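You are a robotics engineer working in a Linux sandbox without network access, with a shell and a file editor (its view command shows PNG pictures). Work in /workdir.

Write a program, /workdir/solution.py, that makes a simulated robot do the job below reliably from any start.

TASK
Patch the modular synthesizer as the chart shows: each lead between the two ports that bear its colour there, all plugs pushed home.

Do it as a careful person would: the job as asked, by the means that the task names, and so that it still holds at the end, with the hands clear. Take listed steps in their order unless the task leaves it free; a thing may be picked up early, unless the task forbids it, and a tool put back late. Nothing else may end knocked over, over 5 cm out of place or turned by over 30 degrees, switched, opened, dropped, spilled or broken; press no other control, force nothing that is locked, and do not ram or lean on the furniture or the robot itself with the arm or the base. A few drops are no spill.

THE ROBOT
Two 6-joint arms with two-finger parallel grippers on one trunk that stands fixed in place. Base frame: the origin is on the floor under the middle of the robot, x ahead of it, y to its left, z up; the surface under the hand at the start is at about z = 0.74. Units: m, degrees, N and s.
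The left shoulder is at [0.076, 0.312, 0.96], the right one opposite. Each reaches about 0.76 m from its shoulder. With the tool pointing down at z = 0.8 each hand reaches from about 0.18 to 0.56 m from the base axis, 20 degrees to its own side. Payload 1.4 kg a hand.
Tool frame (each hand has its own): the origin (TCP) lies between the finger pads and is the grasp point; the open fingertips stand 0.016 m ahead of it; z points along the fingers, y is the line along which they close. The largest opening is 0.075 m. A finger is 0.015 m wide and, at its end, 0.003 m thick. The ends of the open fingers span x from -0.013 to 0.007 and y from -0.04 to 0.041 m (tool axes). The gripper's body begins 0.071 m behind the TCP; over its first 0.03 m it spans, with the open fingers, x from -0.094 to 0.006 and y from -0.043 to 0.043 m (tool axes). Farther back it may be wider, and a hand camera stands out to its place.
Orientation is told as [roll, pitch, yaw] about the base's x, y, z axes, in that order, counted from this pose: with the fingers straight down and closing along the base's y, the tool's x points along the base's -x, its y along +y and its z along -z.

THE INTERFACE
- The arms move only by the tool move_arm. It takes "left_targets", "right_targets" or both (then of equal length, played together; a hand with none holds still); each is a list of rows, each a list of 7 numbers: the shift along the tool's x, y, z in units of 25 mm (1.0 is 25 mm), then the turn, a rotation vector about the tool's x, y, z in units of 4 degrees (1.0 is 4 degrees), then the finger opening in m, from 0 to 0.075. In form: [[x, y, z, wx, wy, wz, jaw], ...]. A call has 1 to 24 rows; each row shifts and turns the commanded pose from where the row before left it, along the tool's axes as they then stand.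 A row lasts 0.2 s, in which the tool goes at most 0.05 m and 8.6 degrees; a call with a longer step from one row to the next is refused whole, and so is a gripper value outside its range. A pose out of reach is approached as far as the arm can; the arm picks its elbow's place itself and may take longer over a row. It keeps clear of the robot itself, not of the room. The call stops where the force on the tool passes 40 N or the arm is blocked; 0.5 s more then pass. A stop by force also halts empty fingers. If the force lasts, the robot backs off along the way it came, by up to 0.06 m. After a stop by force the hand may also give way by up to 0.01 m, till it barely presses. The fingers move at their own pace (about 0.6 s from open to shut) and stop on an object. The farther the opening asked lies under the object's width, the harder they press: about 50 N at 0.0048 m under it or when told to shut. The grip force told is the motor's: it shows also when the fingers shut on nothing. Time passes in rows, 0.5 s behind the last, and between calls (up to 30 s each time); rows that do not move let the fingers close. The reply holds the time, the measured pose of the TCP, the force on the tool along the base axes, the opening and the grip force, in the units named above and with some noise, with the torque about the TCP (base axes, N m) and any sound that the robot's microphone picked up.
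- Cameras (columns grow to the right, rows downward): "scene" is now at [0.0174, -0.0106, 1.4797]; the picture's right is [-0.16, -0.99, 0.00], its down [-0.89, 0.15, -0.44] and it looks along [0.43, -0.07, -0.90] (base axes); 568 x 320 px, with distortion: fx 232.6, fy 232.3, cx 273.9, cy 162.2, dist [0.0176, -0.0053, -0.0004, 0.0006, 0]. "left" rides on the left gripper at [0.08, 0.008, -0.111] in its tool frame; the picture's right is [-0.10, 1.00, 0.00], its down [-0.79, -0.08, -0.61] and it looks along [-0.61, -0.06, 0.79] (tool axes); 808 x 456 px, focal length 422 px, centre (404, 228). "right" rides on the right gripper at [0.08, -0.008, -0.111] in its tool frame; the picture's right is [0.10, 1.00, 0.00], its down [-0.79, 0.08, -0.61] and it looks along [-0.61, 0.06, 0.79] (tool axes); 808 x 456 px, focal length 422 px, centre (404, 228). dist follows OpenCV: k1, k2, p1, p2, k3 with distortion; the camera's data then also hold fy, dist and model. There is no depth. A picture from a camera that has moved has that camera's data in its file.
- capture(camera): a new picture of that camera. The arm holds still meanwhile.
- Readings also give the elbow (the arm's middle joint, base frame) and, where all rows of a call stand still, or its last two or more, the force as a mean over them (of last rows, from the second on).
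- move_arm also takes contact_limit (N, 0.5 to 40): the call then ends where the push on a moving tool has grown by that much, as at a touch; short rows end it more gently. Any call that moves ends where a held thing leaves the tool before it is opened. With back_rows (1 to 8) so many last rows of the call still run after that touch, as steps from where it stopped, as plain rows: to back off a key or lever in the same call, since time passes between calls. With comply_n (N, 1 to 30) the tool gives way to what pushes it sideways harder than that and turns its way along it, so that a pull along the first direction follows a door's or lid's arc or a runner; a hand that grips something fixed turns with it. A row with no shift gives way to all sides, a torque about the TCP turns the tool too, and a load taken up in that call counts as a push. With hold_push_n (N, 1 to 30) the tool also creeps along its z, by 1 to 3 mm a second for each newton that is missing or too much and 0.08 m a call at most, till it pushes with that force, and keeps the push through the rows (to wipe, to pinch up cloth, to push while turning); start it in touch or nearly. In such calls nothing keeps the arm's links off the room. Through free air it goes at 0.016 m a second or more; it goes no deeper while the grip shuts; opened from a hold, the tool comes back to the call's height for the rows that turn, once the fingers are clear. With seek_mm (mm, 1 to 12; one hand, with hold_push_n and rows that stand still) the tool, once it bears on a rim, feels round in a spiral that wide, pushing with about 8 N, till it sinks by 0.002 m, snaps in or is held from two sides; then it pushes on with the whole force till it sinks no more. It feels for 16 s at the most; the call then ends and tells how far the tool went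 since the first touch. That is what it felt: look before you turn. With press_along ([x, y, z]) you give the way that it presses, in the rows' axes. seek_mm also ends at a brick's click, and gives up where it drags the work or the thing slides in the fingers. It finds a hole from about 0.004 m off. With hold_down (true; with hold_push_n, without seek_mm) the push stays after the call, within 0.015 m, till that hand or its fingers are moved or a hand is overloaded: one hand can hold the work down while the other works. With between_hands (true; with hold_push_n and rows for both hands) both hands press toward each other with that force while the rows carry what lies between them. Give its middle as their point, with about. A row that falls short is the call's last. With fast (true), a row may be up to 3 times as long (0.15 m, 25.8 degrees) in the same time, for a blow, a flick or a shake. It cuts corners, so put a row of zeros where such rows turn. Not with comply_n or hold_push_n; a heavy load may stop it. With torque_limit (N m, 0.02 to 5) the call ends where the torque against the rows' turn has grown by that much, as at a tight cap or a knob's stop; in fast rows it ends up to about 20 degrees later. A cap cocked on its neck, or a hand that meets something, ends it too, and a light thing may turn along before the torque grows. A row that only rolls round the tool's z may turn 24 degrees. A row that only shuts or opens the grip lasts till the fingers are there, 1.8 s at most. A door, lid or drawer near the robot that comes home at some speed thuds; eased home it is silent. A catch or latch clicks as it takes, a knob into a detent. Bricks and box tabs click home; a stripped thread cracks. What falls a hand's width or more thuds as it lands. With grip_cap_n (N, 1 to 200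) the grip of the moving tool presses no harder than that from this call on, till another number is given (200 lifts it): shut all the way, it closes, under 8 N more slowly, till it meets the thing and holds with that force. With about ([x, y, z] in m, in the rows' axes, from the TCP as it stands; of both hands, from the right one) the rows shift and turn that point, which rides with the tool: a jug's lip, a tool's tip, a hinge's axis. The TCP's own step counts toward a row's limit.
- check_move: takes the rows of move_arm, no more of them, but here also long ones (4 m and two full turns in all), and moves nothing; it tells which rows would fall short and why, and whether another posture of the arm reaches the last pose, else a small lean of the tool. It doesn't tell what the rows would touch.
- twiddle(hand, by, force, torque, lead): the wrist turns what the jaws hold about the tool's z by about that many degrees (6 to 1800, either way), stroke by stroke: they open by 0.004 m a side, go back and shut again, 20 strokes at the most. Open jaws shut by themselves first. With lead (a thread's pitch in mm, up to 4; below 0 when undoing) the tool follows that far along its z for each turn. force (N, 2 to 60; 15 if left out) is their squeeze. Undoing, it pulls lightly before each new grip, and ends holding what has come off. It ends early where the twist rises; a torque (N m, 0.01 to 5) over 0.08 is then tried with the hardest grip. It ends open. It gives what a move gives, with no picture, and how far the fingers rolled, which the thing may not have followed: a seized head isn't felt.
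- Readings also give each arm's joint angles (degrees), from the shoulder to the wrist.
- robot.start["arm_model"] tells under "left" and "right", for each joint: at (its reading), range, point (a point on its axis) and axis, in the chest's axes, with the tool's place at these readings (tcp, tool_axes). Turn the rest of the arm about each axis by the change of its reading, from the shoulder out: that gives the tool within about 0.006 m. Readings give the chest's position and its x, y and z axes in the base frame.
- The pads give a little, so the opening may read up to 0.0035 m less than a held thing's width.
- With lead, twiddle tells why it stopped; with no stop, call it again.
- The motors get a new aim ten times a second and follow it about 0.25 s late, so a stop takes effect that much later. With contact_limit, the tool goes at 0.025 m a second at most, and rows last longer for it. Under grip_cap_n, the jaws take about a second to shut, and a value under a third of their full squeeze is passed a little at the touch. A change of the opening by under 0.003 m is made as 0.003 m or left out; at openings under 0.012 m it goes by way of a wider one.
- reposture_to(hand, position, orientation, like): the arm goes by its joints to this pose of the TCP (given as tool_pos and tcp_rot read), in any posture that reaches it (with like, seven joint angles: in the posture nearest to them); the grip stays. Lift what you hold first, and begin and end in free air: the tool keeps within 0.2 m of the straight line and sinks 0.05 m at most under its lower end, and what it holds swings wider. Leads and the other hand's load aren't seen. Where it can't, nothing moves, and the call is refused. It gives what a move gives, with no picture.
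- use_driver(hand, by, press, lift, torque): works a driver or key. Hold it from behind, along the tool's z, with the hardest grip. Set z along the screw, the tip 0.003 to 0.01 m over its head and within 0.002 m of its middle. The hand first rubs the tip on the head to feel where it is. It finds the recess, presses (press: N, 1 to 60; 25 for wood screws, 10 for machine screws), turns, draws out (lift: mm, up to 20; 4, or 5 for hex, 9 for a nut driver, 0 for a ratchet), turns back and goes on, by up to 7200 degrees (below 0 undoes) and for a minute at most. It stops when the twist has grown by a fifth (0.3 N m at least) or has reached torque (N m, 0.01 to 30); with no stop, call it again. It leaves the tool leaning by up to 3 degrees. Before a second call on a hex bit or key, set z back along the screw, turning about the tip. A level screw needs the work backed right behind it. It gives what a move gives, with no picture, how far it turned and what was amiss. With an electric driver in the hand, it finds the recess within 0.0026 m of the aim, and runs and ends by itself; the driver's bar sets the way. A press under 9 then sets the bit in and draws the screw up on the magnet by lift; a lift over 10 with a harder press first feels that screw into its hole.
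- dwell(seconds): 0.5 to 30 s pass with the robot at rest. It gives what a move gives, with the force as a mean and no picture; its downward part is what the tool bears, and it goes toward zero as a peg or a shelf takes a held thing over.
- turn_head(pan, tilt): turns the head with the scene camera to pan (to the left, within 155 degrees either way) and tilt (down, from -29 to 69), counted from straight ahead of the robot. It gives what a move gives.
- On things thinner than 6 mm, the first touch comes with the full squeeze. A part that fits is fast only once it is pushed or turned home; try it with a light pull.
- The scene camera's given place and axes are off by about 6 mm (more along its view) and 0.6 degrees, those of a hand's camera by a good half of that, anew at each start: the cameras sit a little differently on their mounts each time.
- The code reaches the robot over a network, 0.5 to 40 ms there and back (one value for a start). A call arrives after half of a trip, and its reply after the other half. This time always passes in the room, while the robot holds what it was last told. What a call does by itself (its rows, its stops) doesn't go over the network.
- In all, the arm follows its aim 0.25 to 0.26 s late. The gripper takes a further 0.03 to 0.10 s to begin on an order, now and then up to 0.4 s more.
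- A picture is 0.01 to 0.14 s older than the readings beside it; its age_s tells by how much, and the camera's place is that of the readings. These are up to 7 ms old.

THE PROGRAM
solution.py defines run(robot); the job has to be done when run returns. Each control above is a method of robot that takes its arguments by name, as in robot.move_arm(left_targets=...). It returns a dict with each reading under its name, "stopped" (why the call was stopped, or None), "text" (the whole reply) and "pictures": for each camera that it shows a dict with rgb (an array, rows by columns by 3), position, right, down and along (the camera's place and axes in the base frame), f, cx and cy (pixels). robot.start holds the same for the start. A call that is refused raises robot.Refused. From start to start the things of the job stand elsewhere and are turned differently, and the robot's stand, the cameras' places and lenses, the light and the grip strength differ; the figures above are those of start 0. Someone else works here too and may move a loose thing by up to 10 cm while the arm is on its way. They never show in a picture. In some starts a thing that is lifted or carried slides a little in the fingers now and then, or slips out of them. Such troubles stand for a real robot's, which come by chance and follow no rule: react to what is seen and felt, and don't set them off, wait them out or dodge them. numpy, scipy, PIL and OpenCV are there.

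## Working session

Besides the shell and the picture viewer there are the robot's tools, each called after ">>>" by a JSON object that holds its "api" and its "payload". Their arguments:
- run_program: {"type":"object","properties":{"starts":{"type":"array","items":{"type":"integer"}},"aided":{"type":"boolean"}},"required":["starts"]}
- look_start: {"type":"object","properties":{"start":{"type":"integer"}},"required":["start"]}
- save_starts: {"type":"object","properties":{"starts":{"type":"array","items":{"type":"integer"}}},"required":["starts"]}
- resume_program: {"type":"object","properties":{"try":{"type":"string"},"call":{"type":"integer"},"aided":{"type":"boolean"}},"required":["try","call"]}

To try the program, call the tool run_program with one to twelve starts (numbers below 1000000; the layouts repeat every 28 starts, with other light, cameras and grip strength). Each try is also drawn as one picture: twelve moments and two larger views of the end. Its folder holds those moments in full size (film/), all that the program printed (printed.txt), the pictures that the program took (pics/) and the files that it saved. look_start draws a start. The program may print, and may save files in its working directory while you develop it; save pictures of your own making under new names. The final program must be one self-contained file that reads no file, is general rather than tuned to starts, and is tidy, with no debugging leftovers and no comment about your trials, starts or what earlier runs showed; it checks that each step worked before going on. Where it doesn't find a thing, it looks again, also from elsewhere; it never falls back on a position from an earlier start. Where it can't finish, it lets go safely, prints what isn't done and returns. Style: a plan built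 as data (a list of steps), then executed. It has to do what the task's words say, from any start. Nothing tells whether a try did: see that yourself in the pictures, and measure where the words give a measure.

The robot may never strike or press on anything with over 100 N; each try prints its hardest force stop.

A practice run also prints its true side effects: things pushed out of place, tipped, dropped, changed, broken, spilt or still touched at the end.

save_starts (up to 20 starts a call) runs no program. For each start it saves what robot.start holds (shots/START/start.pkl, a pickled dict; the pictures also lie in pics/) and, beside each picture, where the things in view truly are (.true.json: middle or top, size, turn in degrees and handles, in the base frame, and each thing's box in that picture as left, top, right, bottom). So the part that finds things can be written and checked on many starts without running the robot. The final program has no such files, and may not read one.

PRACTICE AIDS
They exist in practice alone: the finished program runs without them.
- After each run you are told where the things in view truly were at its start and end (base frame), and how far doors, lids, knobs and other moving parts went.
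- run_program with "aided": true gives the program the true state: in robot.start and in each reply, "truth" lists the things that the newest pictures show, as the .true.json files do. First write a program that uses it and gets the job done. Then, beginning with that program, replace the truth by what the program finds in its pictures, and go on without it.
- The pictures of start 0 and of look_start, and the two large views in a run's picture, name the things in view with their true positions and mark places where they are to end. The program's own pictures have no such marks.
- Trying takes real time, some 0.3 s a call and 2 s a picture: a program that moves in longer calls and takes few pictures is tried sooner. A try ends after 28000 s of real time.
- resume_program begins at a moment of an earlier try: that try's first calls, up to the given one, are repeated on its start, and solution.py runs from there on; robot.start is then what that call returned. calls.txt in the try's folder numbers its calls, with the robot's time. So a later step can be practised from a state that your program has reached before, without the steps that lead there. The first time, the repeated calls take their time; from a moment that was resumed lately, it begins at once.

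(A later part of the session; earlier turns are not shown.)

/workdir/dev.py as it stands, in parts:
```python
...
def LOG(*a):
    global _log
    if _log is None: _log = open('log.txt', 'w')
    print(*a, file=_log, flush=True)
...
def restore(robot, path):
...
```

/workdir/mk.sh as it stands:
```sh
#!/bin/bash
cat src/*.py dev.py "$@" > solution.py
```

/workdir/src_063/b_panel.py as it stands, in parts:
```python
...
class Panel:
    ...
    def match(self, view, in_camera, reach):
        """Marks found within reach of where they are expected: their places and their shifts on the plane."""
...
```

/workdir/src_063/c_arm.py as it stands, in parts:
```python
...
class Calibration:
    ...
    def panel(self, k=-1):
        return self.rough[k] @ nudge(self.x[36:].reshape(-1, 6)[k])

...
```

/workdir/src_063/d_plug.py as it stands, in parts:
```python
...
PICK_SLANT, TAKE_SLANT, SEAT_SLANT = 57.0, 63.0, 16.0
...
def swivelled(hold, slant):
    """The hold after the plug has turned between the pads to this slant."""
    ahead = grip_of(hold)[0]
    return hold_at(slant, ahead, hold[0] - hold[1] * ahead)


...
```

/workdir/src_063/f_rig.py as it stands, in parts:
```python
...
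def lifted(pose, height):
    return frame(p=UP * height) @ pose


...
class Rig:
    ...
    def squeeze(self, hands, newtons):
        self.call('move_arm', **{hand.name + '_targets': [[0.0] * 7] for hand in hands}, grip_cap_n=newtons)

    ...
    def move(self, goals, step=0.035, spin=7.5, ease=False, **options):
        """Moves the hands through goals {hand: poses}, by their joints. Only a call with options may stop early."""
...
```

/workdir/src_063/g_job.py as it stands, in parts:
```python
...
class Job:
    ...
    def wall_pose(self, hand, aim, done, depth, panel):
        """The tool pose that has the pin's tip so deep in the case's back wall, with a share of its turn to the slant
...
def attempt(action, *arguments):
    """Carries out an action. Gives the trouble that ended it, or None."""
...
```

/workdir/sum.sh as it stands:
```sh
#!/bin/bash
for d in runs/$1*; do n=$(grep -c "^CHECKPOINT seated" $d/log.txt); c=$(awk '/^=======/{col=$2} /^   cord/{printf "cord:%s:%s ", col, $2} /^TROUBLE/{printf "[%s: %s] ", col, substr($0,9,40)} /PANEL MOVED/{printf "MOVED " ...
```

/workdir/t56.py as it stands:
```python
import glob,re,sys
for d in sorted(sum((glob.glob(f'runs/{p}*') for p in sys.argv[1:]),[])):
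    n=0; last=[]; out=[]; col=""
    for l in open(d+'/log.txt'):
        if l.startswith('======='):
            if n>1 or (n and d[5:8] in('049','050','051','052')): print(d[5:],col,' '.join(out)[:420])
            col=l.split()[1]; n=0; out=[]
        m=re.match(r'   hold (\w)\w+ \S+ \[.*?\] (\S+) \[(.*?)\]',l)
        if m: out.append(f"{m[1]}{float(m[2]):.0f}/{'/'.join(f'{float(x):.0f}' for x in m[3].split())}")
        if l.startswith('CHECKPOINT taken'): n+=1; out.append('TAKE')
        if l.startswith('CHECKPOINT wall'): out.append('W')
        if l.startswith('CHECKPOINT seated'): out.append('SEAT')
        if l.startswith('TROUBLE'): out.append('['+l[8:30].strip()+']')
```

>>> {"api": "run_program", "payload": {"starts": [600037,600038,600014,600027,600028,600029,600032,600033,600039,600021]}}

```text
start 600037: the program ran to its end; ended at 726 s after 570 calls; force stops 0; side effects: none; picture: runs/063_start600037/film.png
truly, at the start (base frame, m): red patch lead middle [0.365, 0.304, 0.751]; red plug middle [0.346, 0.208, 0.754], turned 31.0 degrees; red plug middle [0.384, 0.208, 0.754], turned 90.0 degrees; orange patch lead middle [0.437, 0.305, 0.751]; orange plug middle [0.418, 0.208, 0.754], turned 38.0 degrees; orange plug middle [0.456, 0.208, 0.754], turned 161.0 degrees; yellow patch lead middle [0.381, -0.44, 0.751]; yellow plug middle [0.367, -0.342, 0.754], turned 88.0 degrees; yellow plug middle [0.405, -0.345, 0.754], turned 140.0 degrees; green patch lead middle [0.45, -0.444, 0.751]; green plug middle [0.437, -0.346, 0.754], turned 161.0 degrees; green plug middle [0.475, -0.349, 0.754], turned 18.0 degrees; blue patch lead middle [0.293, 0.305, 0.751]; blue plug middle [0.274, 0.208, 0.754], turned 38.0 degrees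; blue plug middle [0.312, 0.208, 0.754], turned 50.0 degrees; purple patch lead middle [0.241, -0.432, 0.751]
truly, at the end (base frame, m): red patch lead middle [0.39, 0.071, 0.815]; red plug middle [0.334, 0.092, 0.799], turned 143.0 degrees; red plug middle [0.374, 0.034, 0.799], turned 97.0 degrees; orange patch lead middle [0.403, 0.045, 0.817]; orange plug middle [0.37, 0.095, 0.799], turned 152.0 degrees; orange plug middle [0.34, 0.001, 0.799], turned 81.0 degrees; yellow patch lead middle [0.398, -0.015, 0.823]; yellow plug middle [0.377, -0.027, 0.799], turned 36.0 degrees; yellow plug middle [0.338, 0.031, 0.799], turned 84.0 degrees; green patch lead middle [0.385, -0.028, 0.825]; green plug middle [0.381, -0.088, 0.799], turned 33.0 degrees; green plug middle [0.336, 0.062, 0.799], turned 86.0 degrees; blue patch lead middle [0.416, -0.093, 0.821]; blue plug middle [0.347, -0.121, 0.799], turned 112.0 degrees; blue plug middle [0.379, -0.058, 0.799], turned 147.0 degrees; purple patch lead middle [0.413, -0.084, 0.838]

start 600038: the program ran to its end; ended at 759 s after 595 calls; force stops 0; side effects: none; picture: runs/063_start600038/film.png
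truly, at the start (base frame, m): red patch lead middle [0.365, 0.304, 0.751]; red plug middle [0.346, 0.208, 0.754], turned 31.0 degrees; red plug middle [0.384, 0.208, 0.754], turned 90.0 degrees; orange patch lead middle [0.437, 0.305, 0.751]; orange plug middle [0.418, 0.208, 0.754], turned 38.0 degrees; orange plug middle [0.456, 0.208, 0.754], turned 161.0 degrees; yellow patch lead middle [0.407, -0.418, 0.751]; yellow plug middle [0.383, -0.322, 0.754], turned 95.0 degrees; yellow plug middle [0.421, -0.32, 0.754], turned 147.0 degrees; green patch lead middle [0.477, -0.414, 0.751]; green plug middle [0.453, -0.318, 0.754], turned 168.0 degrees; green plug middle [0.491, -0.316, 0.754], turned 24.0 degrees; blue patch lead middle [0.293, 0.305, 0.751]; blue plug middle [0.274, 0.208, 0.754], turned 38.0 degrees; blue plug middle [0.312, 0.208, 0.754], turned 50.0 degrees; purple patch lead middle [0.267, -0.426, 0.751]
truly, at the end (base frame, m): red patch lead middle [0.422, 0.073, 0.808]; red plug middle [0.368, 0.095, 0.799], turned 153.0 degrees; red plug middle [0.4, 0.032, 0.799], turned 95.0 degrees; orange patch lead middle [0.411, 0.04, 0.815]; orange plug middle [0.403, 0.093, 0.799], turned 134.0 degrees; orange plug middle [0.362, 0.003, 0.799], turned 98.0 degrees; yellow patch lead middle [0.418, -0.015, 0.821]; yellow plug middle [0.396, -0.029, 0.799], turned 29.0 degrees; yellow plug middle [0.364, 0.034, 0.799], turned 85.0 degrees; green patch lead middle [0.413, -0.026, 0.837]; green plug middle [0.393, -0.09, 0.799], turned 34.0 degrees; green plug middle [0.366, 0.064, 0.799], turned 85.0 degrees; blue patch lead middle [0.428, -0.095, 0.824]; blue plug middle [0.355, -0.118, 0.799], turned 114.0 degrees; blue plug middle [0.394,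 -0.06, 0.799], turned 134.0 degrees; purple patch lead middle [0.424, -0.082, 0.844]

start 600014: the program ran to its end; ended at 760 s after 622 calls; force stops 0; side effects: none; picture: runs/063_start600014/film.png
truly, at the start (base frame, m): red patch lead middle [0.383, 0.348, 0.751]; red plug middle [0.345, 0.258, 0.754], turned 19.0 degrees; red plug middle [0.382, 0.25, 0.754], turned 78.0 degrees; orange patch lead middle [0.455, 0.334, 0.751]; orange plug middle [0.416, 0.243, 0.754], turned 26.0 degrees; orange plug middle [0.453, 0.235, 0.754], turned 149.0 degrees; yellow patch lead middle [0.389, -0.452, 0.751]; yellow plug middle [0.382, -0.354, 0.754], turned 85.0 degrees; yellow plug middle [0.42, -0.358, 0.754], turned 136.0 degrees; green patch lead middle [0.458, -0.461, 0.751]; green plug middle [0.451, -0.362, 0.754], turned 157.0 degrees; green plug middle [0.489, -0.367, 0.754], turned 14.0 degrees; blue patch lead middle [0.314, 0.364, 0.751]; blue plug middle [0.275, 0.273, 0.754], turned 26.0 degrees; blue plug middle [0.312, 0.265, 0.754], turned 38.0 degrees; purple patch lead middle [0.25, -0.435, 0.751]
truly, at the end (base frame, m): red patch lead middle [0.42, 0.053, 0.816]; red plug middle [0.366, 0.083, 0.799], turned 131.0 degrees; red plug middle [0.397, 0.019, 0.799], turned 81.0 degrees; orange patch lead middle [0.426, 0.023, 0.821]; orange plug middle [0.402, 0.08, 0.799], turned 133.0 degrees; orange plug middle [0.359, -0.008, 0.799], turned 95.0 degrees; yellow patch lead middle [0.419, -0.019, 0.825]; yellow plug middle [0.392, -0.042, 0.799], turned 46.0 degrees; yellow plug middle [0.361, 0.022, 0.799], turned 101.0 degrees; green patch lead middle [0.41, -0.038, 0.836]; green plug middle [0.387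, -0.103, 0.799], turned 47.0 degrees; green plug middle [0.364, 0.052, 0.799], turned 88.0 degrees; blue patch lead middle [0.421, -0.111, 0.823]; blue plug middle [0.348, -0.13, 0.799], turned 110.0 degrees; blue plug middle [0.39, -0.072, 0.799], turned 147.0 degrees; purple patch lead middle [0.418, -0.096, 0.843]

start 600027: the program ran to its end; ended at 912 s after 714 calls; force stops 0; side effects: none; picture: runs/063_start600027/film.png
truly, at the start (base frame, m): red patch lead middle [0.315, 0.354, 0.751]; red plug middle [0.296, 0.258, 0.754], turned 31.0 degrees; red plug middle [0.334, 0.258, 0.754], turned 90.0 degrees; orange patch lead middle [0.387, 0.355, 0.751]; orange plug middle [0.368, 0.258, 0.754], turned 38.0 degrees; orange plug middle [0.406, 0.258, 0.754], turned 161.0 degrees; yellow patch lead middle [0.342, -0.362, 0.751]; yellow plug middle [0.33, -0.265, 0.754], turned 88.0 degrees; yellow plug middle [0.368, -0.267, 0.754], turned 139.0 degrees; green patch lead middle [0.412, -0.367, 0.751]; green plug middle [0.4, -0.269, 0.754], turned 160.0 degrees; green plug middle [0.438, -0.272, 0.754], turned 17.0 degrees; blue patch lead middle [0.243, 0.355, 0.751]; blue plug middle [0.224, 0.258, 0.754], turned 38.0 degrees; blue plug middle [0.262, 0.258, 0.754], turned 50.0 degrees; purple patch lead middle [0.203, -0.353, 0.751]
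truly, at the end (base frame, m): red patch lead middle [0.329, 0.127, 0.813]; red plug middle [0.303, 0.078, 0.799], turned 82.0 degrees; red plug middle [0.26, 0.134, 0.799], turned 158.0 degrees; orange patch lead middle [0.335, 0.082, 0.816]; orange plug middle [0.296, 0.139, 0.799], turned 146.0 degrees; orange plug middle [0.271, 0.044, 0.799], turned 79.0 degrees; yellow patch lead middle [0.331, 0.03, 0.823]; yellow plug middle [0.31, 0.018, 0.799], turned 45.0 degrees; yellow plug middle [0.267, 0.074, 0.799], turned 87.0 degrees; green patch lead middle [0.315, 0.018, 0.825]; green plug middle [0.317, -0.043, 0.799], turned 33.0 degrees; green plug middle [0.264, 0.104, 0.799], turned 103.0 degrees; blue patch lead middle [0.353, -0.046, 0.822]; blue plug middle [0.285, -0.078, 0.799], turned 112.0 degrees; blue plug middle [0.314, -0.013, 0.799], turned 150.0 degrees; purple patch lead middle [0.348, -0.032, 0.839]

start 600028: the program ran to its end; ended at 765 s after 600 calls; force stops 0; side effects: none; picture: runs/063_start600028/film.png
truly, at the start (base frame, m): red patch lead middle [0.377, 0.273, 0.751]; red plug middle [0.352, 0.178, 0.754], turned 27.0 degrees; red plug middle [0.39, 0.175, 0.754], turned 85.0 degrees; orange patch lead middle [0.45, 0.268, 0.751]; orange plug middle [0.424, 0.173, 0.754], turned 34.0 degrees; orange plug middle [0.462, 0.17, 0.754], turned 157.0 degrees; yellow patch lead middle [0.374, -0.494, 0.751]; yellow plug middle [0.363, -0.396, 0.754], turned 87.0 degrees; yellow plug middle [0.401, -0.399, 0.754], turned 139.0 degrees; green patch lead middle [0.444, -0.5, 0.751]; green plug middle [0.433, -0.402, 0.754], turned 160.0 degrees; green plug middle [0.471, -0.405, 0.754], turned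 16.0 degrees; blue patch lead middle [0.306, 0.278, 0.751]; blue plug middle [0.28, 0.183, 0.754], turned 34.0 degrees; blue plug middle [0.318, 0.18, 0.754], turned 46.0 degrees; purple patch lead middle [0.235, -0.482, 0.751]
truly, at the end (base frame, m): red patch lead middle [0.399, -0.001, 0.805]; red plug middle [0.349, 0.027, 0.799], turned 155.0 degrees; red plug middle [0.383, -0.035, 0.799], turned 96.0 degrees; orange patch lead middle [0.415, -0.027, 0.817]; orange plug middle [0.385, 0.026, 0.799], turned 148.0 degrees; orange plug middle [0.346, -0.065, 0.799], turned 74.0 degrees; yellow patch lead middle [0.404, -0.084, 0.823]; yellow plug middle [0.381, -0.096, 0.799], turned 37.0 degrees; yellow plug middle [0.347, -0.034, 0.799], turned 86.0 degrees; green patch lead middle [0.389, -0.096, 0.826]; green plug middle [0.38, -0.157, 0.799], turned 32.0 degrees; green plug middle [0.348, -0.004, 0.799], turned 85.0 degrees; blue patch lead middle [0.411, -0.152, 0.827]; blue plug middle [0.343, -0.187, 0.799], turned 113.0 degrees; blue plug middle [0.38, -0.127, 0.799], turned 148.0 degrees; purple patch lead middle [0.41, -0.16, 0.844]

start 600029: the program ran to its end; ended at 796 s after 618 calls; force stops 0; side effects: none; picture: runs/063_start600029/film.png
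truly, at the start (base frame, m): red patch lead middle [0.315, 0.354, 0.751]; red plug middle [0.296, 0.258, 0.754], turned 31.0 degrees; red plug middle [0.334, 0.258, 0.754], turned 90.0 degrees; orange patch lead middle [0.387, 0.355, 0.751]; orange plug middle [0.368, 0.258, 0.754], turned 38.0 degrees; orange plug middle [0.406, 0.258, 0.754], turned 161.0 degrees; yellow patch lead middle [0.333, -0.365, 0.751]; yellow plug middle [0.322, -0.268, 0.754], turned 87.0 degrees; yellow plug middle [0.36, -0.271, 0.754], turned 139.0 degrees; green patch lead middle [0.403, -0.371, 0.751]; green plug middle [0.392, -0.273, 0.754], turned 160.0 degrees; green plug middle [0.43, -0.276, 0.754], turned 17.0 degrees; blue patch lead middle [0.243, 0.355, 0.751]; blue plug middle [0.224, 0.258, 0.754], turned 38.0 degrees; blue plug middle [0.262, 0.258, 0.754], turned 50.0 degrees; purple patch lead middle [0.194, -0.355, 0.751]
truly, at the end (base frame, m): red patch lead middle [0.346, 0.13, 0.81]; red plug middle [0.318, 0.074, 0.799], turned 114.0 degrees; red plug middle [0.275, 0.131, 0.799], turned 151.0 degrees; orange patch lead middle [0.349, 0.08, 0.819]; orange plug middle [0.311, 0.135, 0.799], turned 145.0 degrees; orange plug middle [0.285, 0.04, 0.799], turned 98.0 degrees; yellow patch lead middle [0.354, 0.04, 0.826]; yellow plug middle [0.282, 0.07, 0.799], turned 67.0 degrees; yellow plug middle [0.324, 0.014, 0.799], turned 37.0 degrees; green patch lead middle [0.325, 0.011, 0.823]; green plug middle [0.331, -0.047, 0.799], turned 45.0 degrees; green plug middle [0.278, 0.101, 0.799], turned 85.0 degrees; blue patch lead middle [0.367, -0.051, 0.824]; blue plug middle [0.298, -0.081, 0.799], turned 113.0 degrees; blue plug middle [0.328, -0.017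, 0.799], turned 127.0 degrees; purple patch lead middle [0.36, -0.042, 0.836]

start 600032: the program ran to its end; ended at 768 s after 593 calls; force stops 0; side effects: none; picture: runs/063_start600032/film.png
truly, at the start (base frame, m): red patch lead middle [0.385, 0.33, 0.751]; red plug middle [0.358, 0.236, 0.754], turned 27.0 degrees; red plug middle [0.396, 0.233, 0.754], turned 85.0 degrees; orange patch lead middle [0.457, 0.325, 0.751]; orange plug middle [0.43, 0.23, 0.754], turned 34.0 degrees; orange plug middle [0.468, 0.227, 0.754], turned 157.0 degrees; yellow patch lead middle [0.395, -0.436, 0.751]; yellow plug middle [0.373, -0.34, 0.754], turned 94.0 degrees; yellow plug middle [0.411, -0.339, 0.754], turned 145.0 degrees; green patch lead middle [0.465, -0.434, 0.751]; green plug middle [0.443, -0.338, 0.754], turned 166.0 degrees; green plug middle [0.481, -0.337, 0.754], turned 23.0 degrees; blue patch lead middle [0.314, 0.337, 0.751]; blue plug middle [0.286, 0.242, 0.754], turned 33.0 degrees; blue plug middle [0.324, 0.239, 0.754], turned 45.0 degrees; purple patch lead middle [0.255, -0.44, 0.751]
truly, at the end (base frame, m): red patch lead middle [0.363, 0.072, 0.813]; red plug middle [0.306, 0.092, 0.799], turned 147.0 degrees; red plug middle [0.347, 0.034, 0.799], turned 96.0 degrees; orange patch lead middle [0.378, 0.043, 0.818]; orange plug middle [0.342, 0.095, 0.799], turned 135.0 degrees; orange plug middle [0.314, 0.001, 0.799], turned 89.0 degrees; yellow patch lead middle [0.373, -0.015, 0.824]; yellow plug middle [0.353, -0.027, 0.799], turned 25.0 degrees; yellow plug middle [0.311, 0.031, 0.799], turned 91.0 degrees; green patch lead middle [0.359, -0.027, 0.826]; green plug middle [0.358, -0.088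, 0.799], turned 32.0 degrees; green plug middle [0.309, 0.061, 0.799], turned 86.0 degrees; blue patch lead middle [0.393, -0.091, 0.82]; blue plug middle [0.324, -0.121, 0.799], turned 111.0 degrees; blue plug middle [0.355, -0.057, 0.799], turned 148.0 degrees; purple patch lead middle [0.388, -0.078, 0.834]

start 600033: the program ran to its end; ended at 730 s after 580 calls; force stops 0; side effects: none; picture: runs/063_start600033/film.png
truly, at the start (base frame, m): red patch lead middle [0.38, 0.246, 0.751]; red plug middle [0.357, 0.151, 0.754], turned 29.0 degrees; red plug middle [0.395, 0.149, 0.754], turned 87.0 degrees; orange patch lead middle [0.452, 0.244, 0.751]; orange plug middle [0.429, 0.148, 0.754], turned 36.0 degrees; orange plug middle [0.467, 0.146, 0.754], turned 159.0 degrees; yellow patch lead middle [0.406, -0.466, 0.751]; yellow plug middle [0.385, -0.37, 0.754], turned 93.0 degrees; yellow plug middle [0.423, -0.37, 0.754], turned 145.0 degrees; green patch lead middle [0.476, -0.465, 0.751]; green plug middle [0.455, -0.369, 0.754], turned 166.0 degrees; green plug middle [0.493, -0.368, 0.754], turned 22.0 degrees; blue patch lead middle [0.308, 0.25, 0.751]; blue plug middle [0.285, 0.154, 0.754], turned 35.0 degrees; blue plug middle [0.323, 0.152, 0.754], turned 47.0 degrees; purple patch lead middle [0.266, -0.47, 0.751]
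truly, at the end (base frame, m): red patch lead middle [0.405, -0.001, 0.811]; red plug middle [0.35, 0.027, 0.799], turned 152.0 degrees; red plug middle [0.386, -0.034, 0.799], turned 98.0 degrees; orange patch lead middle [0.398, -0.024, 0.814]; orange plug middle [0.386, 0.027, 0.799], turned 153.0 degrees; orange plug middle [0.35, -0.064, 0.799], turned 96.0 degrees; yellow patch lead middle [0.407, -0.084, 0.823]; yellow plug middle [0.385, -0.095, 0.799], turned 28.0 degrees; yellow plug middle [0.35, -0.034, 0.799], turned 85.0 degrees; green patch lead middle [0.391, -0.095, 0.825]; green plug middle [0.385, -0.156, 0.799], turned 48.0 degrees; green plug middle [0.35, -0.003, 0.799], turned 84.0 degrees; blue patch lead middle [0.418, -0.162, 0.822]; blue plug middle [0.348, -0.187, 0.799], turned 115.0 degrees; blue plug middle [0.385, -0.126, 0.799], turned 130.0 degrees; purple patch lead middle [0.416, -0.152, 0.838]

start 600039: the program ran to its end; ended at 780 s after 605 calls; force stops 0; side effects: none; picture: runs/063_start600039/film.png
truly, at the start (base frame, m): red patch lead middle [0.37, 0.339, 0.751]; red plug middle [0.355, 0.242, 0.754], turned 34.0 degrees; red plug middle [0.393, 0.244, 0.754], turned 92.0 degrees; orange patch lead middle [0.443, 0.342, 0.751]; orange plug middle [0.427, 0.245, 0.754], turned 41.0 degrees; orange plug middle [0.465, 0.246, 0.754], turned 164.0 degrees; yellow patch lead middle [0.391, -0.398, 0.751]; yellow plug middle [0.376, -0.301, 0.754], turned 90.0 degrees; yellow plug middle [0.414, -0.302, 0.754], turned 141.0 degrees; green patch lead middle [0.461, -0.401, 0.751]; green plug middle [0.446, -0.304, 0.754], turned 162.0 degrees; green plug middle [0.484, -0.305, 0.754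], turned 19.0 degrees; blue patch lead middle [0.299, 0.337, 0.751]; blue plug middle [0.283, 0.239, 0.754], turned 40.0 degrees; blue plug middle [0.321, 0.241, 0.754], turned 52.0 degrees; purple patch lead middle [0.251, -0.393, 0.751]
truly, at the end (base frame, m): red patch lead middle [0.423, 0.078, 0.809]; red plug middle [0.369, 0.093, 0.799], turned 155.0 degrees; red plug middle [0.407, 0.033, 0.799], turned 98.0 degrees; orange patch lead middle [0.416, 0.043, 0.815]; orange plug middle [0.405, 0.094, 0.799], turned 148.0 degrees; orange plug middle [0.373, 0.001, 0.799], turned 95.0 degrees; yellow patch lead middle [0.426, -0.016, 0.823]; yellow plug middle [0.41, -0.028, 0.799], turned 26.0 degrees; yellow plug middle [0.371, 0.032, 0.799], turned 123.0 degrees; green patch lead middle [0.406, -0.027, 0.826]; green plug middle [0.413, -0.089, 0.799], turned 26.0 degrees; green plug middle [0.37, 0.062, 0.799], turned 91.0 degrees; blue patch lead middle [0.447, -0.09, 0.826]; blue plug middle [0.378, -0.121, 0.799], turned 115.0 degrees; blue plug middle [0.411, -0.058, 0.799], turned 154.0 degrees; purple patch lead middle [0.443, -0.081, 0.837]

start 600021: the program ran to its end; ended at 764 s after 609 calls; force stops 0; side effects: none; picture: runs/063_start600021/film.png
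truly, at the start (base frame, m): red patch lead middle [0.373, 0.334, 0.751]; red plug middle [0.346, 0.24, 0.754], turned 27.0 degrees; red plug middle [0.384, 0.236, 0.754], turned 85.0 degrees; orange patch lead middle [0.445, 0.328, 0.751]; orange plug middle [0.418, 0.234, 0.754], turned 34.0 degrees; orange plug middle [0.456, 0.23, 0.754], turned 157.0 degrees; yellow patch lead middle [0.414, -0.415, 0.751]; yellow plug middle [0.389, -0.319, 0.754], turned 95.0 degrees; yellow plug middle [0.427, -0.317, 0.754], turned 147.0 degrees; green patch lead middle [0.484, -0.411, 0.751]; green plug middle [0.459, -0.315, 0.754], turned 168.0 degrees; green plug middle [0.497, -0.313, 0.754], turned 24.0 degrees; blue patch lead middle [0.302, 0.34, 0.751]; blue plug middle [0.275, 0.246, 0.754], turned 33.0 degrees; blue plug middle [0.312, 0.242, 0.754], turned 45.0 degrees; purple patch lead middle [0.274, -0.423, 0.751]
truly, at the end (base frame, m): red patch lead middle [0.415, 0.066, 0.814]; red plug middle [0.358, 0.087, 0.799], turned 146.0 degrees; red plug middle [0.399, 0.029, 0.799], turned 93.0 degrees; orange patch lead middle [0.431, 0.038, 0.822]; orange plug middle [0.366, -0.004, 0.799], turned 130.0 degrees; orange plug middle [0.394, 0.09, 0.799], turned 125.0 degrees; yellow patch lead middle [0.425, -0.019, 0.823]; yellow plug middle [0.404, -0.032, 0.799], turned 31.0 degrees; yellow plug middle [0.363, 0.026, 0.799], turned 89.0 degrees; green patch lead middle [0.412, -0.032, 0.825]; green plug middle [0.41, -0.092, 0.799], turned 46.0 degrees; green plug middle [0.36, 0.056, 0.799], turned 87.0 degrees; blue patch lead middle [0.446, -0.094, 0.824]; blue plug middle [0.377, -0.126, 0.799], turned 113.0 degrees; blue plug middle [0.407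, -0.062, 0.799], turned 145.0 degrees; purple patch lead middle [0.441, -0.086, 0.833]
```

```bash
cd /workdir; ./sum.sh 063; python3 t56.py 063; python3 t42.py 063 | tail -14; grep -h "standing" runs/063*/log.txt | awk '$5>0.36 && $6>2' | head -5; grep -c standing runs/063*/log.txt | tr '\n' ' '
```

```text
063_start600014 seats=14 taken=7 wall=7 nose=0  faults {} 0  
063_start600021 seats=14 taken=7 wall=7 nose=3  faults {} 0  
063_start600027 seats=14 taken=9 wall=12 nose=1 reach reach  faults {} 0  
063_start600028 seats=14 taken=7 wall=8 nose=2  faults {} 0  
063_start600029 seats=14 taken=7 wall=12 nose=2  faults {} 0  
063_start600032 seats=14 taken=7 wall=8 nose=0  faults {} 0  
063_start600033 seats=14 taken=7 wall=7 nose=0  faults {} 0  
063_start600037 seats=14 taken=7 wall=7 nose=0  faults {} 0  
063_start600038 seats=14 taken=7 wall=7 nose=1  faults {} 0  
063_start600039 seats=14 taken=8 wall=8 nose=0 [yellow: a plug has slipped out]  faults {} 0  
063_start600027 red TAKE l57/14/1 r60/12/-6 W l16/15/3 r19/9/0 TAKE l16/15/3 r33/11/-9 W l13/15/3 r21/9/-8 TAKE l14/15/3 r31/16/-1 W l13/15/3 r16/16/1 l13/15/3 SEAT r16/16/1 SEAT
063_start600039 yellow TAKE l59/14/-4 r56/13/1 W [a plug has slipped out] TAKE l45/16/-7 r25/14/2 W l23/13/-6 r25/14/2 l24/13/-6 SEAT r25/13/2 SEAT
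141
0 12 3 first 0.67 any 1.0 lat 2.6
12 18 28 first 0.96 any 1.0 lat 3.8
18 22 58 first 0.98 any 1.0 lat 5.8
22 26 42 first 0.95 any 0.98 lat 7.2
26 30 10 first 1.0 any 1.0 lat 7.4
063_start600021 white right 21.4 2.1 cord 0 seek 1 stops 0 True [3.7, 2.3, 0.1, -3.0] [-9.5, -1.8, 22.6]
063_start600027 orange right 6.9 3.4 cord 0 seek 0 stops 0 True [3.4, -1.2] [-0.3, -1.3, 11.3]
063_start600028 orange left 23.2 2.3 cord 0 seek 0 stops 0 True [-0.1, -5.0, -5.7] [-6.5, 6.7, 23.8]
063_start600029 orange right 17.5 0.5 cord 0 seek 1 stops 0 True [5.0, 1.7, -6.9] [-2.5, -4.1, 25.1]
063_start600038 white left 24.7 -0.3 cord 0 seek 1 stops 0 False [10.0] None
runs/063_start600014/log.txt:14 runs/063_start600021/log.txt:14 runs/063_start600027/log.txt:14 runs/063_start600028/log.txt:14 runs/063_start600029/log.txt:14 runs/063_start600032/log.txt:14 runs/063_start600033/log.txt:14 runs/063_start600037/log.txt:14 runs/063_start600038/log.txt:14 runs/063_start600039/log.txt:14 
```

```bash
cd /workdir && n=$(grep -n TROUBLE runs/063_start600039/log.txt | cut -d: -f1); sed -n "$((n-22)),$((n+1))p" runs/063_start600039/log.txt | grep -v "arrived\|panel\|capture\|dwell" | cut -c1-230; echo; tail -n +$n runs/063_start600039/log.txt | grep -v "settle\|arrived\|dwell\|panel \|travel\|capture\|standing\|    fit" | grep -v "^#" | cut -c1-150 | head -22; echo; grep -v "settle\|arrived\|dwell\|panel \|travel\|capture\|standing\|    fit" runs/063_start600027/log.txt | grep -v "^#" | awk '/CHECKPOINT picked/{p=1} p' | cut -c1-130 | head -52
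```

```text
#225 move_arm t=290.6  L 3 [0.37, 0.0695, 0.9099] F[2.0, -0.7, 1.3] w0.0099/51.5 R 3 [0.3677, -0.1144, 0.9064] F[-0.6, 0.5, 0.7] w0.0099/52.4  
     fit 2 (0.003, 0.003, 9) [0.54 0.52]
   hold left True [ 9.7  0.  15.4] 59.3 [13.5 -4.1] tilt 47.6 
     fit 2 (0.003, 0.003, 9) [0.64 0.54]
   hold right True [ 6.7  0.3 20.1] 56.1 [13.4  0.8] tilt 44.2 
#229 move_arm t=296.0  L 8 [0.5016, 0.0736, 0.7937] F[-0.6, 1.0, 1.1] w0.0099/52.2 R 8 [0.5053, -0.1031, 0.7978] F[-1.9, -1.3, 1.2] w0.0099/51.4  
CHECKPOINT wall 229
#230 move_arm t=297.2 {'grip_cap_n': 3} L 1 [0.5014, 0.074, 0.7934] F[0.2, 0.4, 0.8] w0.0105/6.1 R 1 [0.5067, -0.1028, 0.7971] F[-2.8, -1.7, -1.1] w0.0105/6.9  
#231 move_arm t=300.7 {'contact_limit': 25} L 12 [0.4916, 0.0734, 0.807] F[-0.9, 1.4, 0.0] w0.0105/5.0 R 12 [0.4922, -0.1036, 0.81] F[-2.8, -0.8, 0.3] w0.0105/5.4  
   short [11.6  6.8] [16. 16.] [np.float64(-1.0), np.float64(-2.9)]
#232 move_arm t=301.6  L 1 [0.4904, 0.0728, 0.8073] F[9.5, -1.6, 0.6] w0.0105/4.8 R 1 [0.4879, -0.1047, 0.8098] F[8.6, 2.9, -0.7] w0.0108/6.1  
   short [10.4  2.5] [16. 16.] [np.float64(-0.6), np.float64(-3.1)]
#233 move_arm t=302.4  L 1 [0.4863, 0.073, 0.8094] F[10.3, -1.3, -0.5] w0.0108/6.1 R 1 [0.4864, -0.1049, 0.81] F[7.7, 1.7, 0.1] w0.0105/4.8  
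   short [6.3 1. ] [16. 16.] [np.float64(1.5), np.float64(-2.9)]
#234 move_arm t=304.0  L 1 [0.4642, 0.0744, 0.8098] F[0.6, 0.3, 0.7] w0.0/35.9 R 1 [0.4888, -0.1045, 0.8099] F[0.9, 0.0, -0.6] w0.0105/5.8 stopped in row 1 (left hand): the held thing left the tool; the commanded pose is now the m
TROUBLE a plug has slipped out
CHECKPOINT trouble 234

TROUBLE a plug has slipped out
CHECKPOINT trouble 234
   hanging 0.67 [31.6 11.5 25.7] [-0.02 -0.3  -0.95] [-52.1  34.5  89.1] 
   hanging 0.69 [-1.6  0.1  0.5] [-0.03 -0.27 -0.96] [-18.2  -2.2  40.3] 
   hanging 0.71 [0.  1.8 0.1] [ 0.01 -0.31 -0.95] [2.  0.1 2.8] 
   caught 0 46.3 [17.3 -4. ]
CHECKPOINT taken 252
   hold left True [12.3 -0.  18.8] 44.9 [16.3 -6.7] tilt 32.8 
   hold right True [-0.4  0.3 25.4] 24.6 [13.7  2.3] tilt 13.0 
CHECKPOINT wall 258
   short [6.7] [16.] [np.float64(0.4)]
   short [4.7] [16.] [np.float64(0.4)]
   short [1.] [16.] [np.float64(1.3)]
   hold left True [ 6.3 -0.2 22. ] 23.0 [13.2 -5.5] tilt 11.1 
   hold right True [-0.3  0.  25.3] 24.7 [13.6  2.2] tilt 13.5 
CHECKPOINT turned 267
CHECKPOINT over 268
   hold left True [ 6.6 -0.  21.6] 23.7 [13.1 -5.9] tilt 0.9 
   tip - port [-1.1  0.5 12.9] [-0.02  0.   -1.  ] heading -35 ahead 0.04
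   nose 12.6 [ 0.9  1.  -1.2]
   nose 15.0 [ 0.8 -2.   1.2]
   nose 12.8 [ 0.7  0.8 -1. ]

CHECKPOINT picked 52
   hanging 0.66 [ 9.2 -3.1  7.3] [ 0.04 -0.06 -1.  ] [-35.7  -6.7  83.1] 
   hanging 0.71 [-5.7  2.7  0.3] [ 0.01 -0.08 -1.  ] [-23.3   9.1  38.9] 
   hanging 0.71 [-1.7  2.   0.4] [ 0.03 -0.06 -1.  ] [-4.   5.3  0.8] 
   caught 0 61.5 [12.9 -5.9]
CHECKPOINT taken 68
   hold left True [ 7.  -0.3 20.3] 57.1 [13.8  1. ] tilt 45.0 
   hold right True [ 9.6  0.1 13.1] 59.8 [12.3 -5.9] tilt 48.1 
CHECKPOINT wall 74
   short [ 3.2 10.9] [ 9. 16.] [np.float64(-5.3), np.float64(-2.5)]
   short [ 1.1 10. ] [ 9. 16.] [np.float64(-5.9), np.float64(-1.7)]
   short [0.8 8.8] [ 9. 16.] [np.float64(-5.9), np.float64(-1.1)]
   short [0.7 6.7] [ 9. 16.] [np.float64(-5.9), np.float64(0.0)]
   short [0.7 2.5] [ 9. 16.] [np.float64(-5.9), np.float64(1.6)]
   short [ 0.7 -4.5] [ 9. 16.] [np.float64(-5.9), np.float64(2.0)]
   hold left True [-2.5 -0.3 26.9] 15.8 [14.7  2.6] tilt 4.0 
   hold right True [-1.   0.3 20.9] 19.4 [9.4 0.2] tilt 7.8 
   hanging 0.7 [ 51.8 -19.6  26.1] [ 0.26  0.32 -0.91] [-49.5 -51.   81. ] 
   hanging 0.65 [ 49.1 -21.1  -4.9] [ 0.26  0.36 -0.9 ] [-13.  -48.6 139.4] 
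   hanging 0.66 [-3.4 -3.   0.8] [ 0.27  0.27 -0.93] [-29.3   4.8  84.8] 
   hanging 0.65 [ 2.9  5.8 -0.1] [ 0.24  0.19 -0.95] [-29.8   2.2  46.8] 
   hanging 0.65 [-2.4 -3.7  0.1] [ 0.26  0.25 -0.93] [-1.2  2.5 -2.4] 
   caught 0 44.2 [14.4 -3.3]
CHECKPOINT taken 111
   hold left True [-2.5 -0.4 26.8] 15.9 [14.7  2.6] tilt 4.0 
   hold right True [ 9.5  0.2 16.2] 33.4 [10.9 -9. ] tilt 21.7 
CHECKPOINT wall 117
   short [1.7 4.7] [ 9. 16.] [np.float64(-2.9), np.float64(-1.2)]
   short [1.6 3.9] [ 9. 16.] [np.float64(-3.4), np.float64(-0.5)]
   short [1.5 2.3] [ 9. 16.] [np.float64(-3.5), np.float64(-0.4)]
   short [1.  0.4] [ 9. 16.] [np.float64(-3.5), np.float64(1.3)]
   short [0.1 0.2] [ 9. 16.] [np.float64(-3.4), np.float64(1.1)]
   hold left True [-3.5 -0.2 27.2] 13.1 [14.9  3. ] tilt 1.5 
   hold right True [ 6.8 -0.  17.5] 21.0 [ 9.  -8.1] tilt 9.7 
   hanging 0.44 [ 55.5 -24.   28.3] [-0.38 -0.37 -0.85] [-50.9 -62.5  91.5] 
   hanging 0.48 [89.  13.4 29.8] [-0.43 -0.49 -0.76] [-74.  -72.7 136.6] 
   hanging 0.73 [ 52.1 -27.2  -3.6] [ 0.27  0.4  -0.88] [ -4.  -57.8 139.8] 
   hanging 0.71 [-1.2  5.1  0.7] [ 0.29  0.36 -0.89] [-22.7   3.8  97. ] 
   hanging 0.69 [ -7.2 -12.9   1. ] [ 0.32  0.42 -0.85] [-12.5  -0.8  31.3] 
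   hanging 0.64 [ 0.3  0.3 -0.8] [ 0.24  0.27 -0.93] [ 2.5 -0.  10.8] 
   hanging 0.63 [ 5.6 10.6 -0. ] [ 0.23  0.26 -0.94] [-6.8 -0.5 10.5] 
   hanging 0.64 [-3.8 -7.7  0.3] [ 0.25  0.29 -0.92] [ 2.8 -0.8 -9.7] 
   hanging 0.71 [ 0.9 -3.3  1.2] [ 0.32  0.44 -0.84] [-3.8 -2.  -6.6] 
   hanging 0.62 [ 3.4  6.2 -1. ] [ 0.19  0.17 -0.97] [-13.2   0.4   6.9] 
   hanging 0.7 [-5.8 -6.1  0.2] [ 0.3   0.42 -0.86] [  4.4   1.  -11.5] 
   hanging 0.68 [ 0.4 -0.9  0.4] [ 0.32  0.42 -0.85] [-6.7 -0.6 -3.1] 
   caught 0 30.6 [15.4 -1.8]
CHECKPOINT taken 169
   hold left True [-3.4 -0.1 27.4] 13.5 [15.1  3. ] tilt 1.0 
   hold right True [ 4.8  0.1 25.4] 30.7 [16.  -0.7] tilt 18.8 
CHECKPOINT wall 175
   short [3.5] [16.] [np.float64(-3.8)]
```

```bash
cd /workdir && cat > t63.py <<'E'
import glob,re,sys,numpy as np
R=[]
for d in sorted(sum((glob.glob(f'runs/{p}*') for p in sys.argv[1:]),[])):
    holds={}; sh=None; ck=None
    for l in open(d+'/log.txt'):
        if l.startswith('======='): col=l.split()[1]
        if l.startswith('CHECKPOINT taken'): ck=l.split()[2]
        if l.startswith('CHECKPOINT wall'): before=dict(holds); sh=[]; after={}
        m=re.match(r'   short \[(.*?)\] \[(.*?)\]',l)
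        if m and sh is not None: sh.append([float(x) for x in m[1].split()]); aims=[float(x) for x in m[2].split()]
        m=re.match(r'   hold (\w+) \S+ \[.*?\] (\S+) \[(.*?)\]',l)
        if m:
            holds[m[1]]=(float(m[2]),*map(float,m[3].split()))
            if sh and m[1]=='right':
                if len(sh[0])==2:
                    for k,h in enumerate(('left','right')): R.append((d[5:],ck,col,h,before[h],[s[k] for s in sh],holds[h],aims[k]))
                sh=None
        if l.startswith('TROUBLE'): sh=None
R=[r for r in R if r[4][0]>50]
o=np.array([r[4][2] for r in R]); s0=np.array([r[5][0] for r in R]); da=np.array([r[6][1]-r[4][1] for r in R]); do=np.array([r[6][2] for r in R]); sl=np.array([r[6][0]-r[7] for r in R]); ah=np.array([r[6][1] for r in R])
for a,b in((-9,-5),(-5,-3),(-3,-1),(-1,1),(1,5)):
    m=(o>=a)&(o<b)
    if m.any(): print(a,b,m.sum(),'short0 %.1f±%.1f'%(s0[m].mean(),s0[m].std()),'d_ahead %.1f±%.1f'%(da[m].mean(),da[m].std()),'ahead min %.1f'%ah[m].min(),'outside %.1f±%.1f'%(do[m].mean(),do[m].std()),'slant-aim %.1f±%.1f'%(sl[m].mean(),sl[m].std()))
for r in sorted(R,key=lambda r:r[6][1]-r[4][1])[:9]: print(*r)
E
python3 t63.py 062 063; grep -n "CHECKPOINT taken\|TROUBLE" runs/063_start600039/log.txt | head -5 | tr '\n' ' '; grep "CHECKPOINT taken\|TROUBLE" runs/059_start599985/log.txt | tr '\n' ' '
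```

```text
-9 -5 36 short0 10.5±2.1 d_ahead -3.3±0.7 ahead min 9.4 outside -1.1±1.0 slant-aim 5.7±3.7
-5 -3 71 short0 10.9±2.1 d_ahead -2.6±0.6 ahead min 10.6 outside 0.1±1.2 slant-aim 5.8±4.2
-3 -1 30 short0 10.1±2.7 d_ahead -1.9±0.5 ahead min 11.0 outside 0.9±1.2 slant-aim 4.2±4.0
-1 1 58 short0 5.0±2.5 d_ahead 0.4±0.5 ahead min 12.3 outside 1.9±0.6 slant-aim 4.1±3.5
1 5 83 short0 4.8±2.9 d_ahead 0.9±0.3 ahead min 12.6 outside 2.6±0.5 slant-aim 3.5±3.0
063_start600021 68 red right (62.9, 17.2, -7.0) [13.8, 12.8, 9.9, 7.5, 3.0, -1.6] (18.4, 12.3, -2.1) 16.0
063_start600014 397 blue right (63.4, 15.9, -7.5) [13.0, 11.8, 9.2, 5.6, -2.5] (18.9, 11.4, -1.6) 16.0
063_start600027 504 blue right (66.0, 17.0, -5.4) [13.8, 12.2, 10.3, 2.3, -0.2] (15.8, 12.6, -0.9) 13.0
062_start599998 537 white left (62.9, 17.3, -5.9) [7.8, 5.0, 0.9, -0.1] (19.9, 13.0, -3.2) 16.0
063_start600032 547 white left (68.0, 17.5, -4.9) [7.7, 4.5, -0.6] (18.7, 13.4, -1.7) 16.0
062_start599995 523 white left (66.1, 16.1, -5.8) [8.6, 6.1, 0.8] (24.8, 12.2, -2.4) 16.0
062_start599998 461 purple left (63.2, 17.0, -6.3) [9.7, 7.4, 2.8, 1.3, -0.2] (16.3, 13.1, -2.8) 16.0
062_start600006 529 white left (67.2, 16.9, -5.2) [7.3, 3.1, -0.6, -0.8] (19.5, 13.0, -1.5) 16.0
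062_start600007 536 white left (64.8, 16.4, -6.7) [7.0, 3.9, 0.9] (24.5, 12.5, -2.8) 16.0
147:CHECKPOINT taken 69 314:CHECKPOINT taken 146 489:CHECKPOINT taken 223 514:TROUBLE a plug has slipped out 548:CHECKPOINT taken 252 CHECKPOINT taken 68 CHECKPOINT taken 143 CHECKPOINT taken 227 TROUBLE a plug has slipped out CHECKPOINT taken 257 CHECKPOINT taken 331 CHECKPOINT taken 406 CHECKPOINT taken 482 CHECKPOINT taken 566 
```

```bash
cd /workdir && cat > x3.py <<'E'

def swivel2(self, aims, panels, more):
        rig, outward = self.rig, self.panel[:3, 0]

        def pose(hand, done, depth, height=0.0):
            if hand not in aims:
                done, depth = 0, -0.012
            aim = 1.5 * aims.get(hand, SEAT_SLANT) - 16 - more
            return lifted(self.wall_pose(hand, aim, done, depth, panels[hand]), height)

        rig.move({h: [pose(h, 0, -0.012, 0.12), pose(h, 0, -0.008, 0.03), pose(h, 0, -0.008)] for h in self.hands})
        rig.squeeze(aims, 3)
        depths = dict.fromkeys(aims, 0.008)
        rig.move({hand: [pose(hand, 0, 0.004)] for hand in aims}, step=0.003, contact_limit=25)
        for done in (0.15, 0.35, 0.55, 0.7, 0.85, 1.0):
            rig.move({hand: [pose(hand, done, depths[hand])] for hand in aims}, step=0.003, contact_limit=25)
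            short = {hand: (hand.pose - pose(hand, done, 0))[:3, 3] @ outward for hand in aims}
            LOG('   stage', done, np.round(np.array(list(short.values())) * 1000, 1), np.round(np.array(list(depths.values())) * 1000, 1), [float(np.round((hand.pose - pose(hand, done, 0))[2, 3] * 1000, 1)) for hand in aims], [rig.reply[h.name + '_ft_force'][0] for h in aims])
            for hand in aims:
                depths[hand] = np.clip(depths[hand] + np.clip(short[hand] - 0.001, -0.004, 0.004), 0.004, 0.022)
        rig.squeeze(aims, 200)
        for hand, aim in aims.items():
            hand.held = swivelled(hand.held, aim)
        facing = self.facing()
        rig.move({h: [pose(h, 0, -0.015), pose(h, 0, -0.015, 0.13), facing[h]] for h in self.hands})
Job.swivel = swivel2
CASES = {'600039': ('063', 223, 'yellow'), '600021': ('063', 68, 'red'), '600027': ('063', 68, 'red'), '599985': ('059', 227, 'yellow')}
def run(robot):
    s = os.getcwd().split('start')[-1]; r, n, colour = CASES[s]
    job = restore(robot, f'/workdir/runs/{r}_start{s}/ck_{n}_taken.pkl')
    job.hand_back = lambda hand: LOG('HAND BACK', hand.name)
    attempt(job.ready_both, colour)
E
./mk.sh x3.py
```

```text
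(no output)
```

>>> {"api": "resume_program", "payload": {"try": "063_start600021", "call": 68}}

```text
start 600021: the program ran to its end; ended at 115 s after 19 calls; force stops 0; side effects: red patch a is still touched; red patch b is still touched; red patch is still touched; picture: runs/064_start600021/film.png
truly, at the start (base frame, m): red patch lead middle [0.373, 0.334, 0.751]; red plug middle [0.346, 0.24, 0.754], turned 27.0 degrees; red plug middle [0.384, 0.236, 0.754], turned 85.0 degrees; orange patch lead middle [0.445, 0.328, 0.751]; orange plug middle [0.418, 0.234, 0.754], turned 34.0 degrees; orange plug middle [0.456, 0.23, 0.754], turned 157.0 degrees; yellow patch lead middle [0.414, -0.415, 0.751]; yellow plug middle [0.389, -0.319, 0.754], turned 95.0 degrees; yellow plug middle [0.427, -0.317, 0.754], turned 147.0 degrees; green patch lead middle [0.484, -0.411, 0.751]; green plug middle [0.459, -0.315, 0.754], turned 168.0 degrees; green plug middle [0.497, -0.313, 0.754], turned 24.0 degrees; blue patch lead middle [0.302, 0.34, 0.751]; blue plug middle [0.275, 0.246, 0.754], turned 33.0 degrees; blue plug middle [0.312, 0.242, 0.754], turned 45.0 degrees; purple patch lead middle [0.274, -0.423, 0.751]
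truly, at the end (base frame, m): red patch lead middle [0.403, -0.025, 0.902]; red plug middle [0.373, 0.059, 0.888], turned 161.0 degrees; red plug middle [0.367, -0.124, 0.895], turned 87.0 degrees; orange patch lead middle [0.445, 0.328, 0.751]; orange plug middle [0.418, 0.233, 0.754], turned 125.0 degrees; orange plug middle [0.456, 0.23, 0.754], turned 162.0 degrees; yellow patch lead middle [0.414, -0.415, 0.751]; yellow plug middle [0.389, -0.319, 0.754], turned 95.0 degrees; yellow plug middle [0.427, -0.317, 0.754], turned 147.0 degrees; green patch lead middle [0.484, -0.411, 0.751]; green plug middle [0.459, -0.315, 0.754], turned 168.0 degrees; green plug middle [0.497, -0.313, 0.754], turned 24.0 degrees; blue patch lead middle [0.302, 0.34, 0.751]; blue plug middle [0.275, 0.246, 0.754], turned 152.0 degrees; blue plug middle [0.312, 0.242, 0.754], turned 150.0 degrees; purple patch lead middle [0.274, -0.423, 0.751]
```

>>> {"api": "resume_program", "payload": {"try": "063_start600039", "call": 223}}

```text
start 600039: the program ran to its end; ended at 310 s after 19 calls; force stops 0; side effects: yellow patch a is still touched; yellow patch b is still touched; yellow patch is still touched; picture: runs/065_start600039/film.png
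truly, at the start (base frame, m): red patch lead middle [0.37, 0.339, 0.751]; red plug middle [0.355, 0.242, 0.754], turned 34.0 degrees; red plug middle [0.393, 0.244, 0.754], turned 92.0 degrees; orange patch lead middle [0.443, 0.342, 0.751]; orange plug middle [0.427, 0.245, 0.754], turned 41.0 degrees; orange plug middle [0.465, 0.246, 0.754], turned 164.0 degrees; yellow patch lead middle [0.391, -0.398, 0.751]; yellow plug middle [0.376, -0.301, 0.754], turned 90.0 degrees; yellow plug middle [0.414, -0.302, 0.754], turned 141.0 degrees; green patch lead middle [0.461, -0.401, 0.751]; green plug middle [0.446, -0.304, 0.754], turned 162.0 degrees; green plug middle [0.484, -0.305, 0.754], turned 19.0 degrees; blue patch lead middle [0.299, 0.337, 0.751]; blue plug middle [0.283, 0.239, 0.754], turned 40.0 degrees; blue plug middle [0.321, 0.241, 0.754], turned 52.0 degrees; purple patch lead middle [0.251, -0.393, 0.751]
truly, at the end (base frame, m): red patch lead middle [0.425, 0.077, 0.81]; red plug middle [0.369, 0.093, 0.799], turned 155.0 degrees; red plug middle [0.407, 0.033, 0.799], turned 97.0 degrees; orange patch lead middle [0.413, 0.046, 0.822]; orange plug middle [0.405, 0.094, 0.799], turned 149.0 degrees; orange plug middle [0.373, 0.001, 0.799], turned 97.0 degrees; yellow patch lead middle [0.404, -0.034, 0.901]; yellow plug middle [0.376, -0.115, 0.89], turned 19.0 degrees; yellow plug middle [0.375, 0.065, 0.897], turned 101.0 degrees; green patch lead middle [0.461, -0.401, 0.751]; green plug middle [0.446, -0.304, 0.754], turned 169.0 degrees; green plug middle [0.484, -0.305, 0.755], turned 23.0 degrees; blue patch lead middle [0.299, 0.337, 0.751]; blue plug middle [0.283, 0.239, 0.755], turned 13.0 degrees; blue plug middle [0.321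, 0.241, 0.754], turned 33.0 degrees; purple patch lead middle [0.251, -0.393, 0.751]
```

```bash
cd /workdir && for d in $(ls -d runs/* | tail -2); do echo $d; grep "stage\|short\|hold \|TROUB\|HAND" $d/log.txt | cut -c1-140; done
```

```text
runs/064_start600021
   hold left True [ 6.6 -0.1 21.1] 55.4 [13.9  1.5] tilt 43.6 
   hold right True [14.5  0.2 13.6] 63.0 [17.3 -7. ] tilt 51.0 
   stage 0.15 [1.5 1.8] [8. 8.] [-1.5, -1.4] [-1.8, 6.1]
   stage 0.35 [2.5 3.9] [8.5 8.8] [-0.7, 0.6] [-2.6, -1.8]
   stage 0.55 [3.1 3.9] [10.  11.7] [-2.1, 1.2] [2.7, -2.6]
   stage 0.7 [0.4 5.3] [12.1 14.6] [-1.7, -0.4] [2.8, 2.7]
   stage 0.85 [0.5 5. ] [11.5 18.6] [-2.5, -0.7] [-1.2, 1.7]
   stage 1.0 [2.2 3.1] [11. 22.] [-2.8, -0.4] [-1.8, 1.7]
   hold left True [-1.1 -0.1 27.1] 23.0 [15.   3.2] tilt 11.3 
   hold right True [ 5.5  0.1 21.6] 28.7 [13.  -3.7] tilt 17.3 
runs/065_start600039
   hold left True [ 9.7 -0.5 15.2] 57.2 [13.3 -4.7] tilt 45.4 
   hold right True [ 6.9  0.3 20. ] 56.6 [13.5  0.7] tilt 44.8 
   stage 0.15 [ 1.3 -0.2] [8. 8.] [1.7, -2.5] [-1.3, 0.0]
   stage 0.35 [3.5 2.8] [8.3 6.8] [2.1, -1.0] [-0.9, -2.8]
   stage 0.55 [4.5 4.1] [10.8  8.6] [2.0, -1.0] [0.4, -1.1]
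   stage 0.7 [4.  2.1] [14.3 11.7] [1.7, -1.1] [-2.0, -2.4]
   stage 0.85 [ 2.5 -1.3] [17.2 12.8] [2.0, -0.6] [-1.2, -3.3]
   stage 1.0 [-2.1  0.5] [18.7 10.5] [1.5, -1.5] [6.3, 2.0]
   hold left True [-0.2 -0.  23. ] 24.3 [11.6  1.1] tilt 13.1 
   hold right True [-0.9 -0.  25.8] 22.7 [13.9  2.5] tilt 11.3 
```

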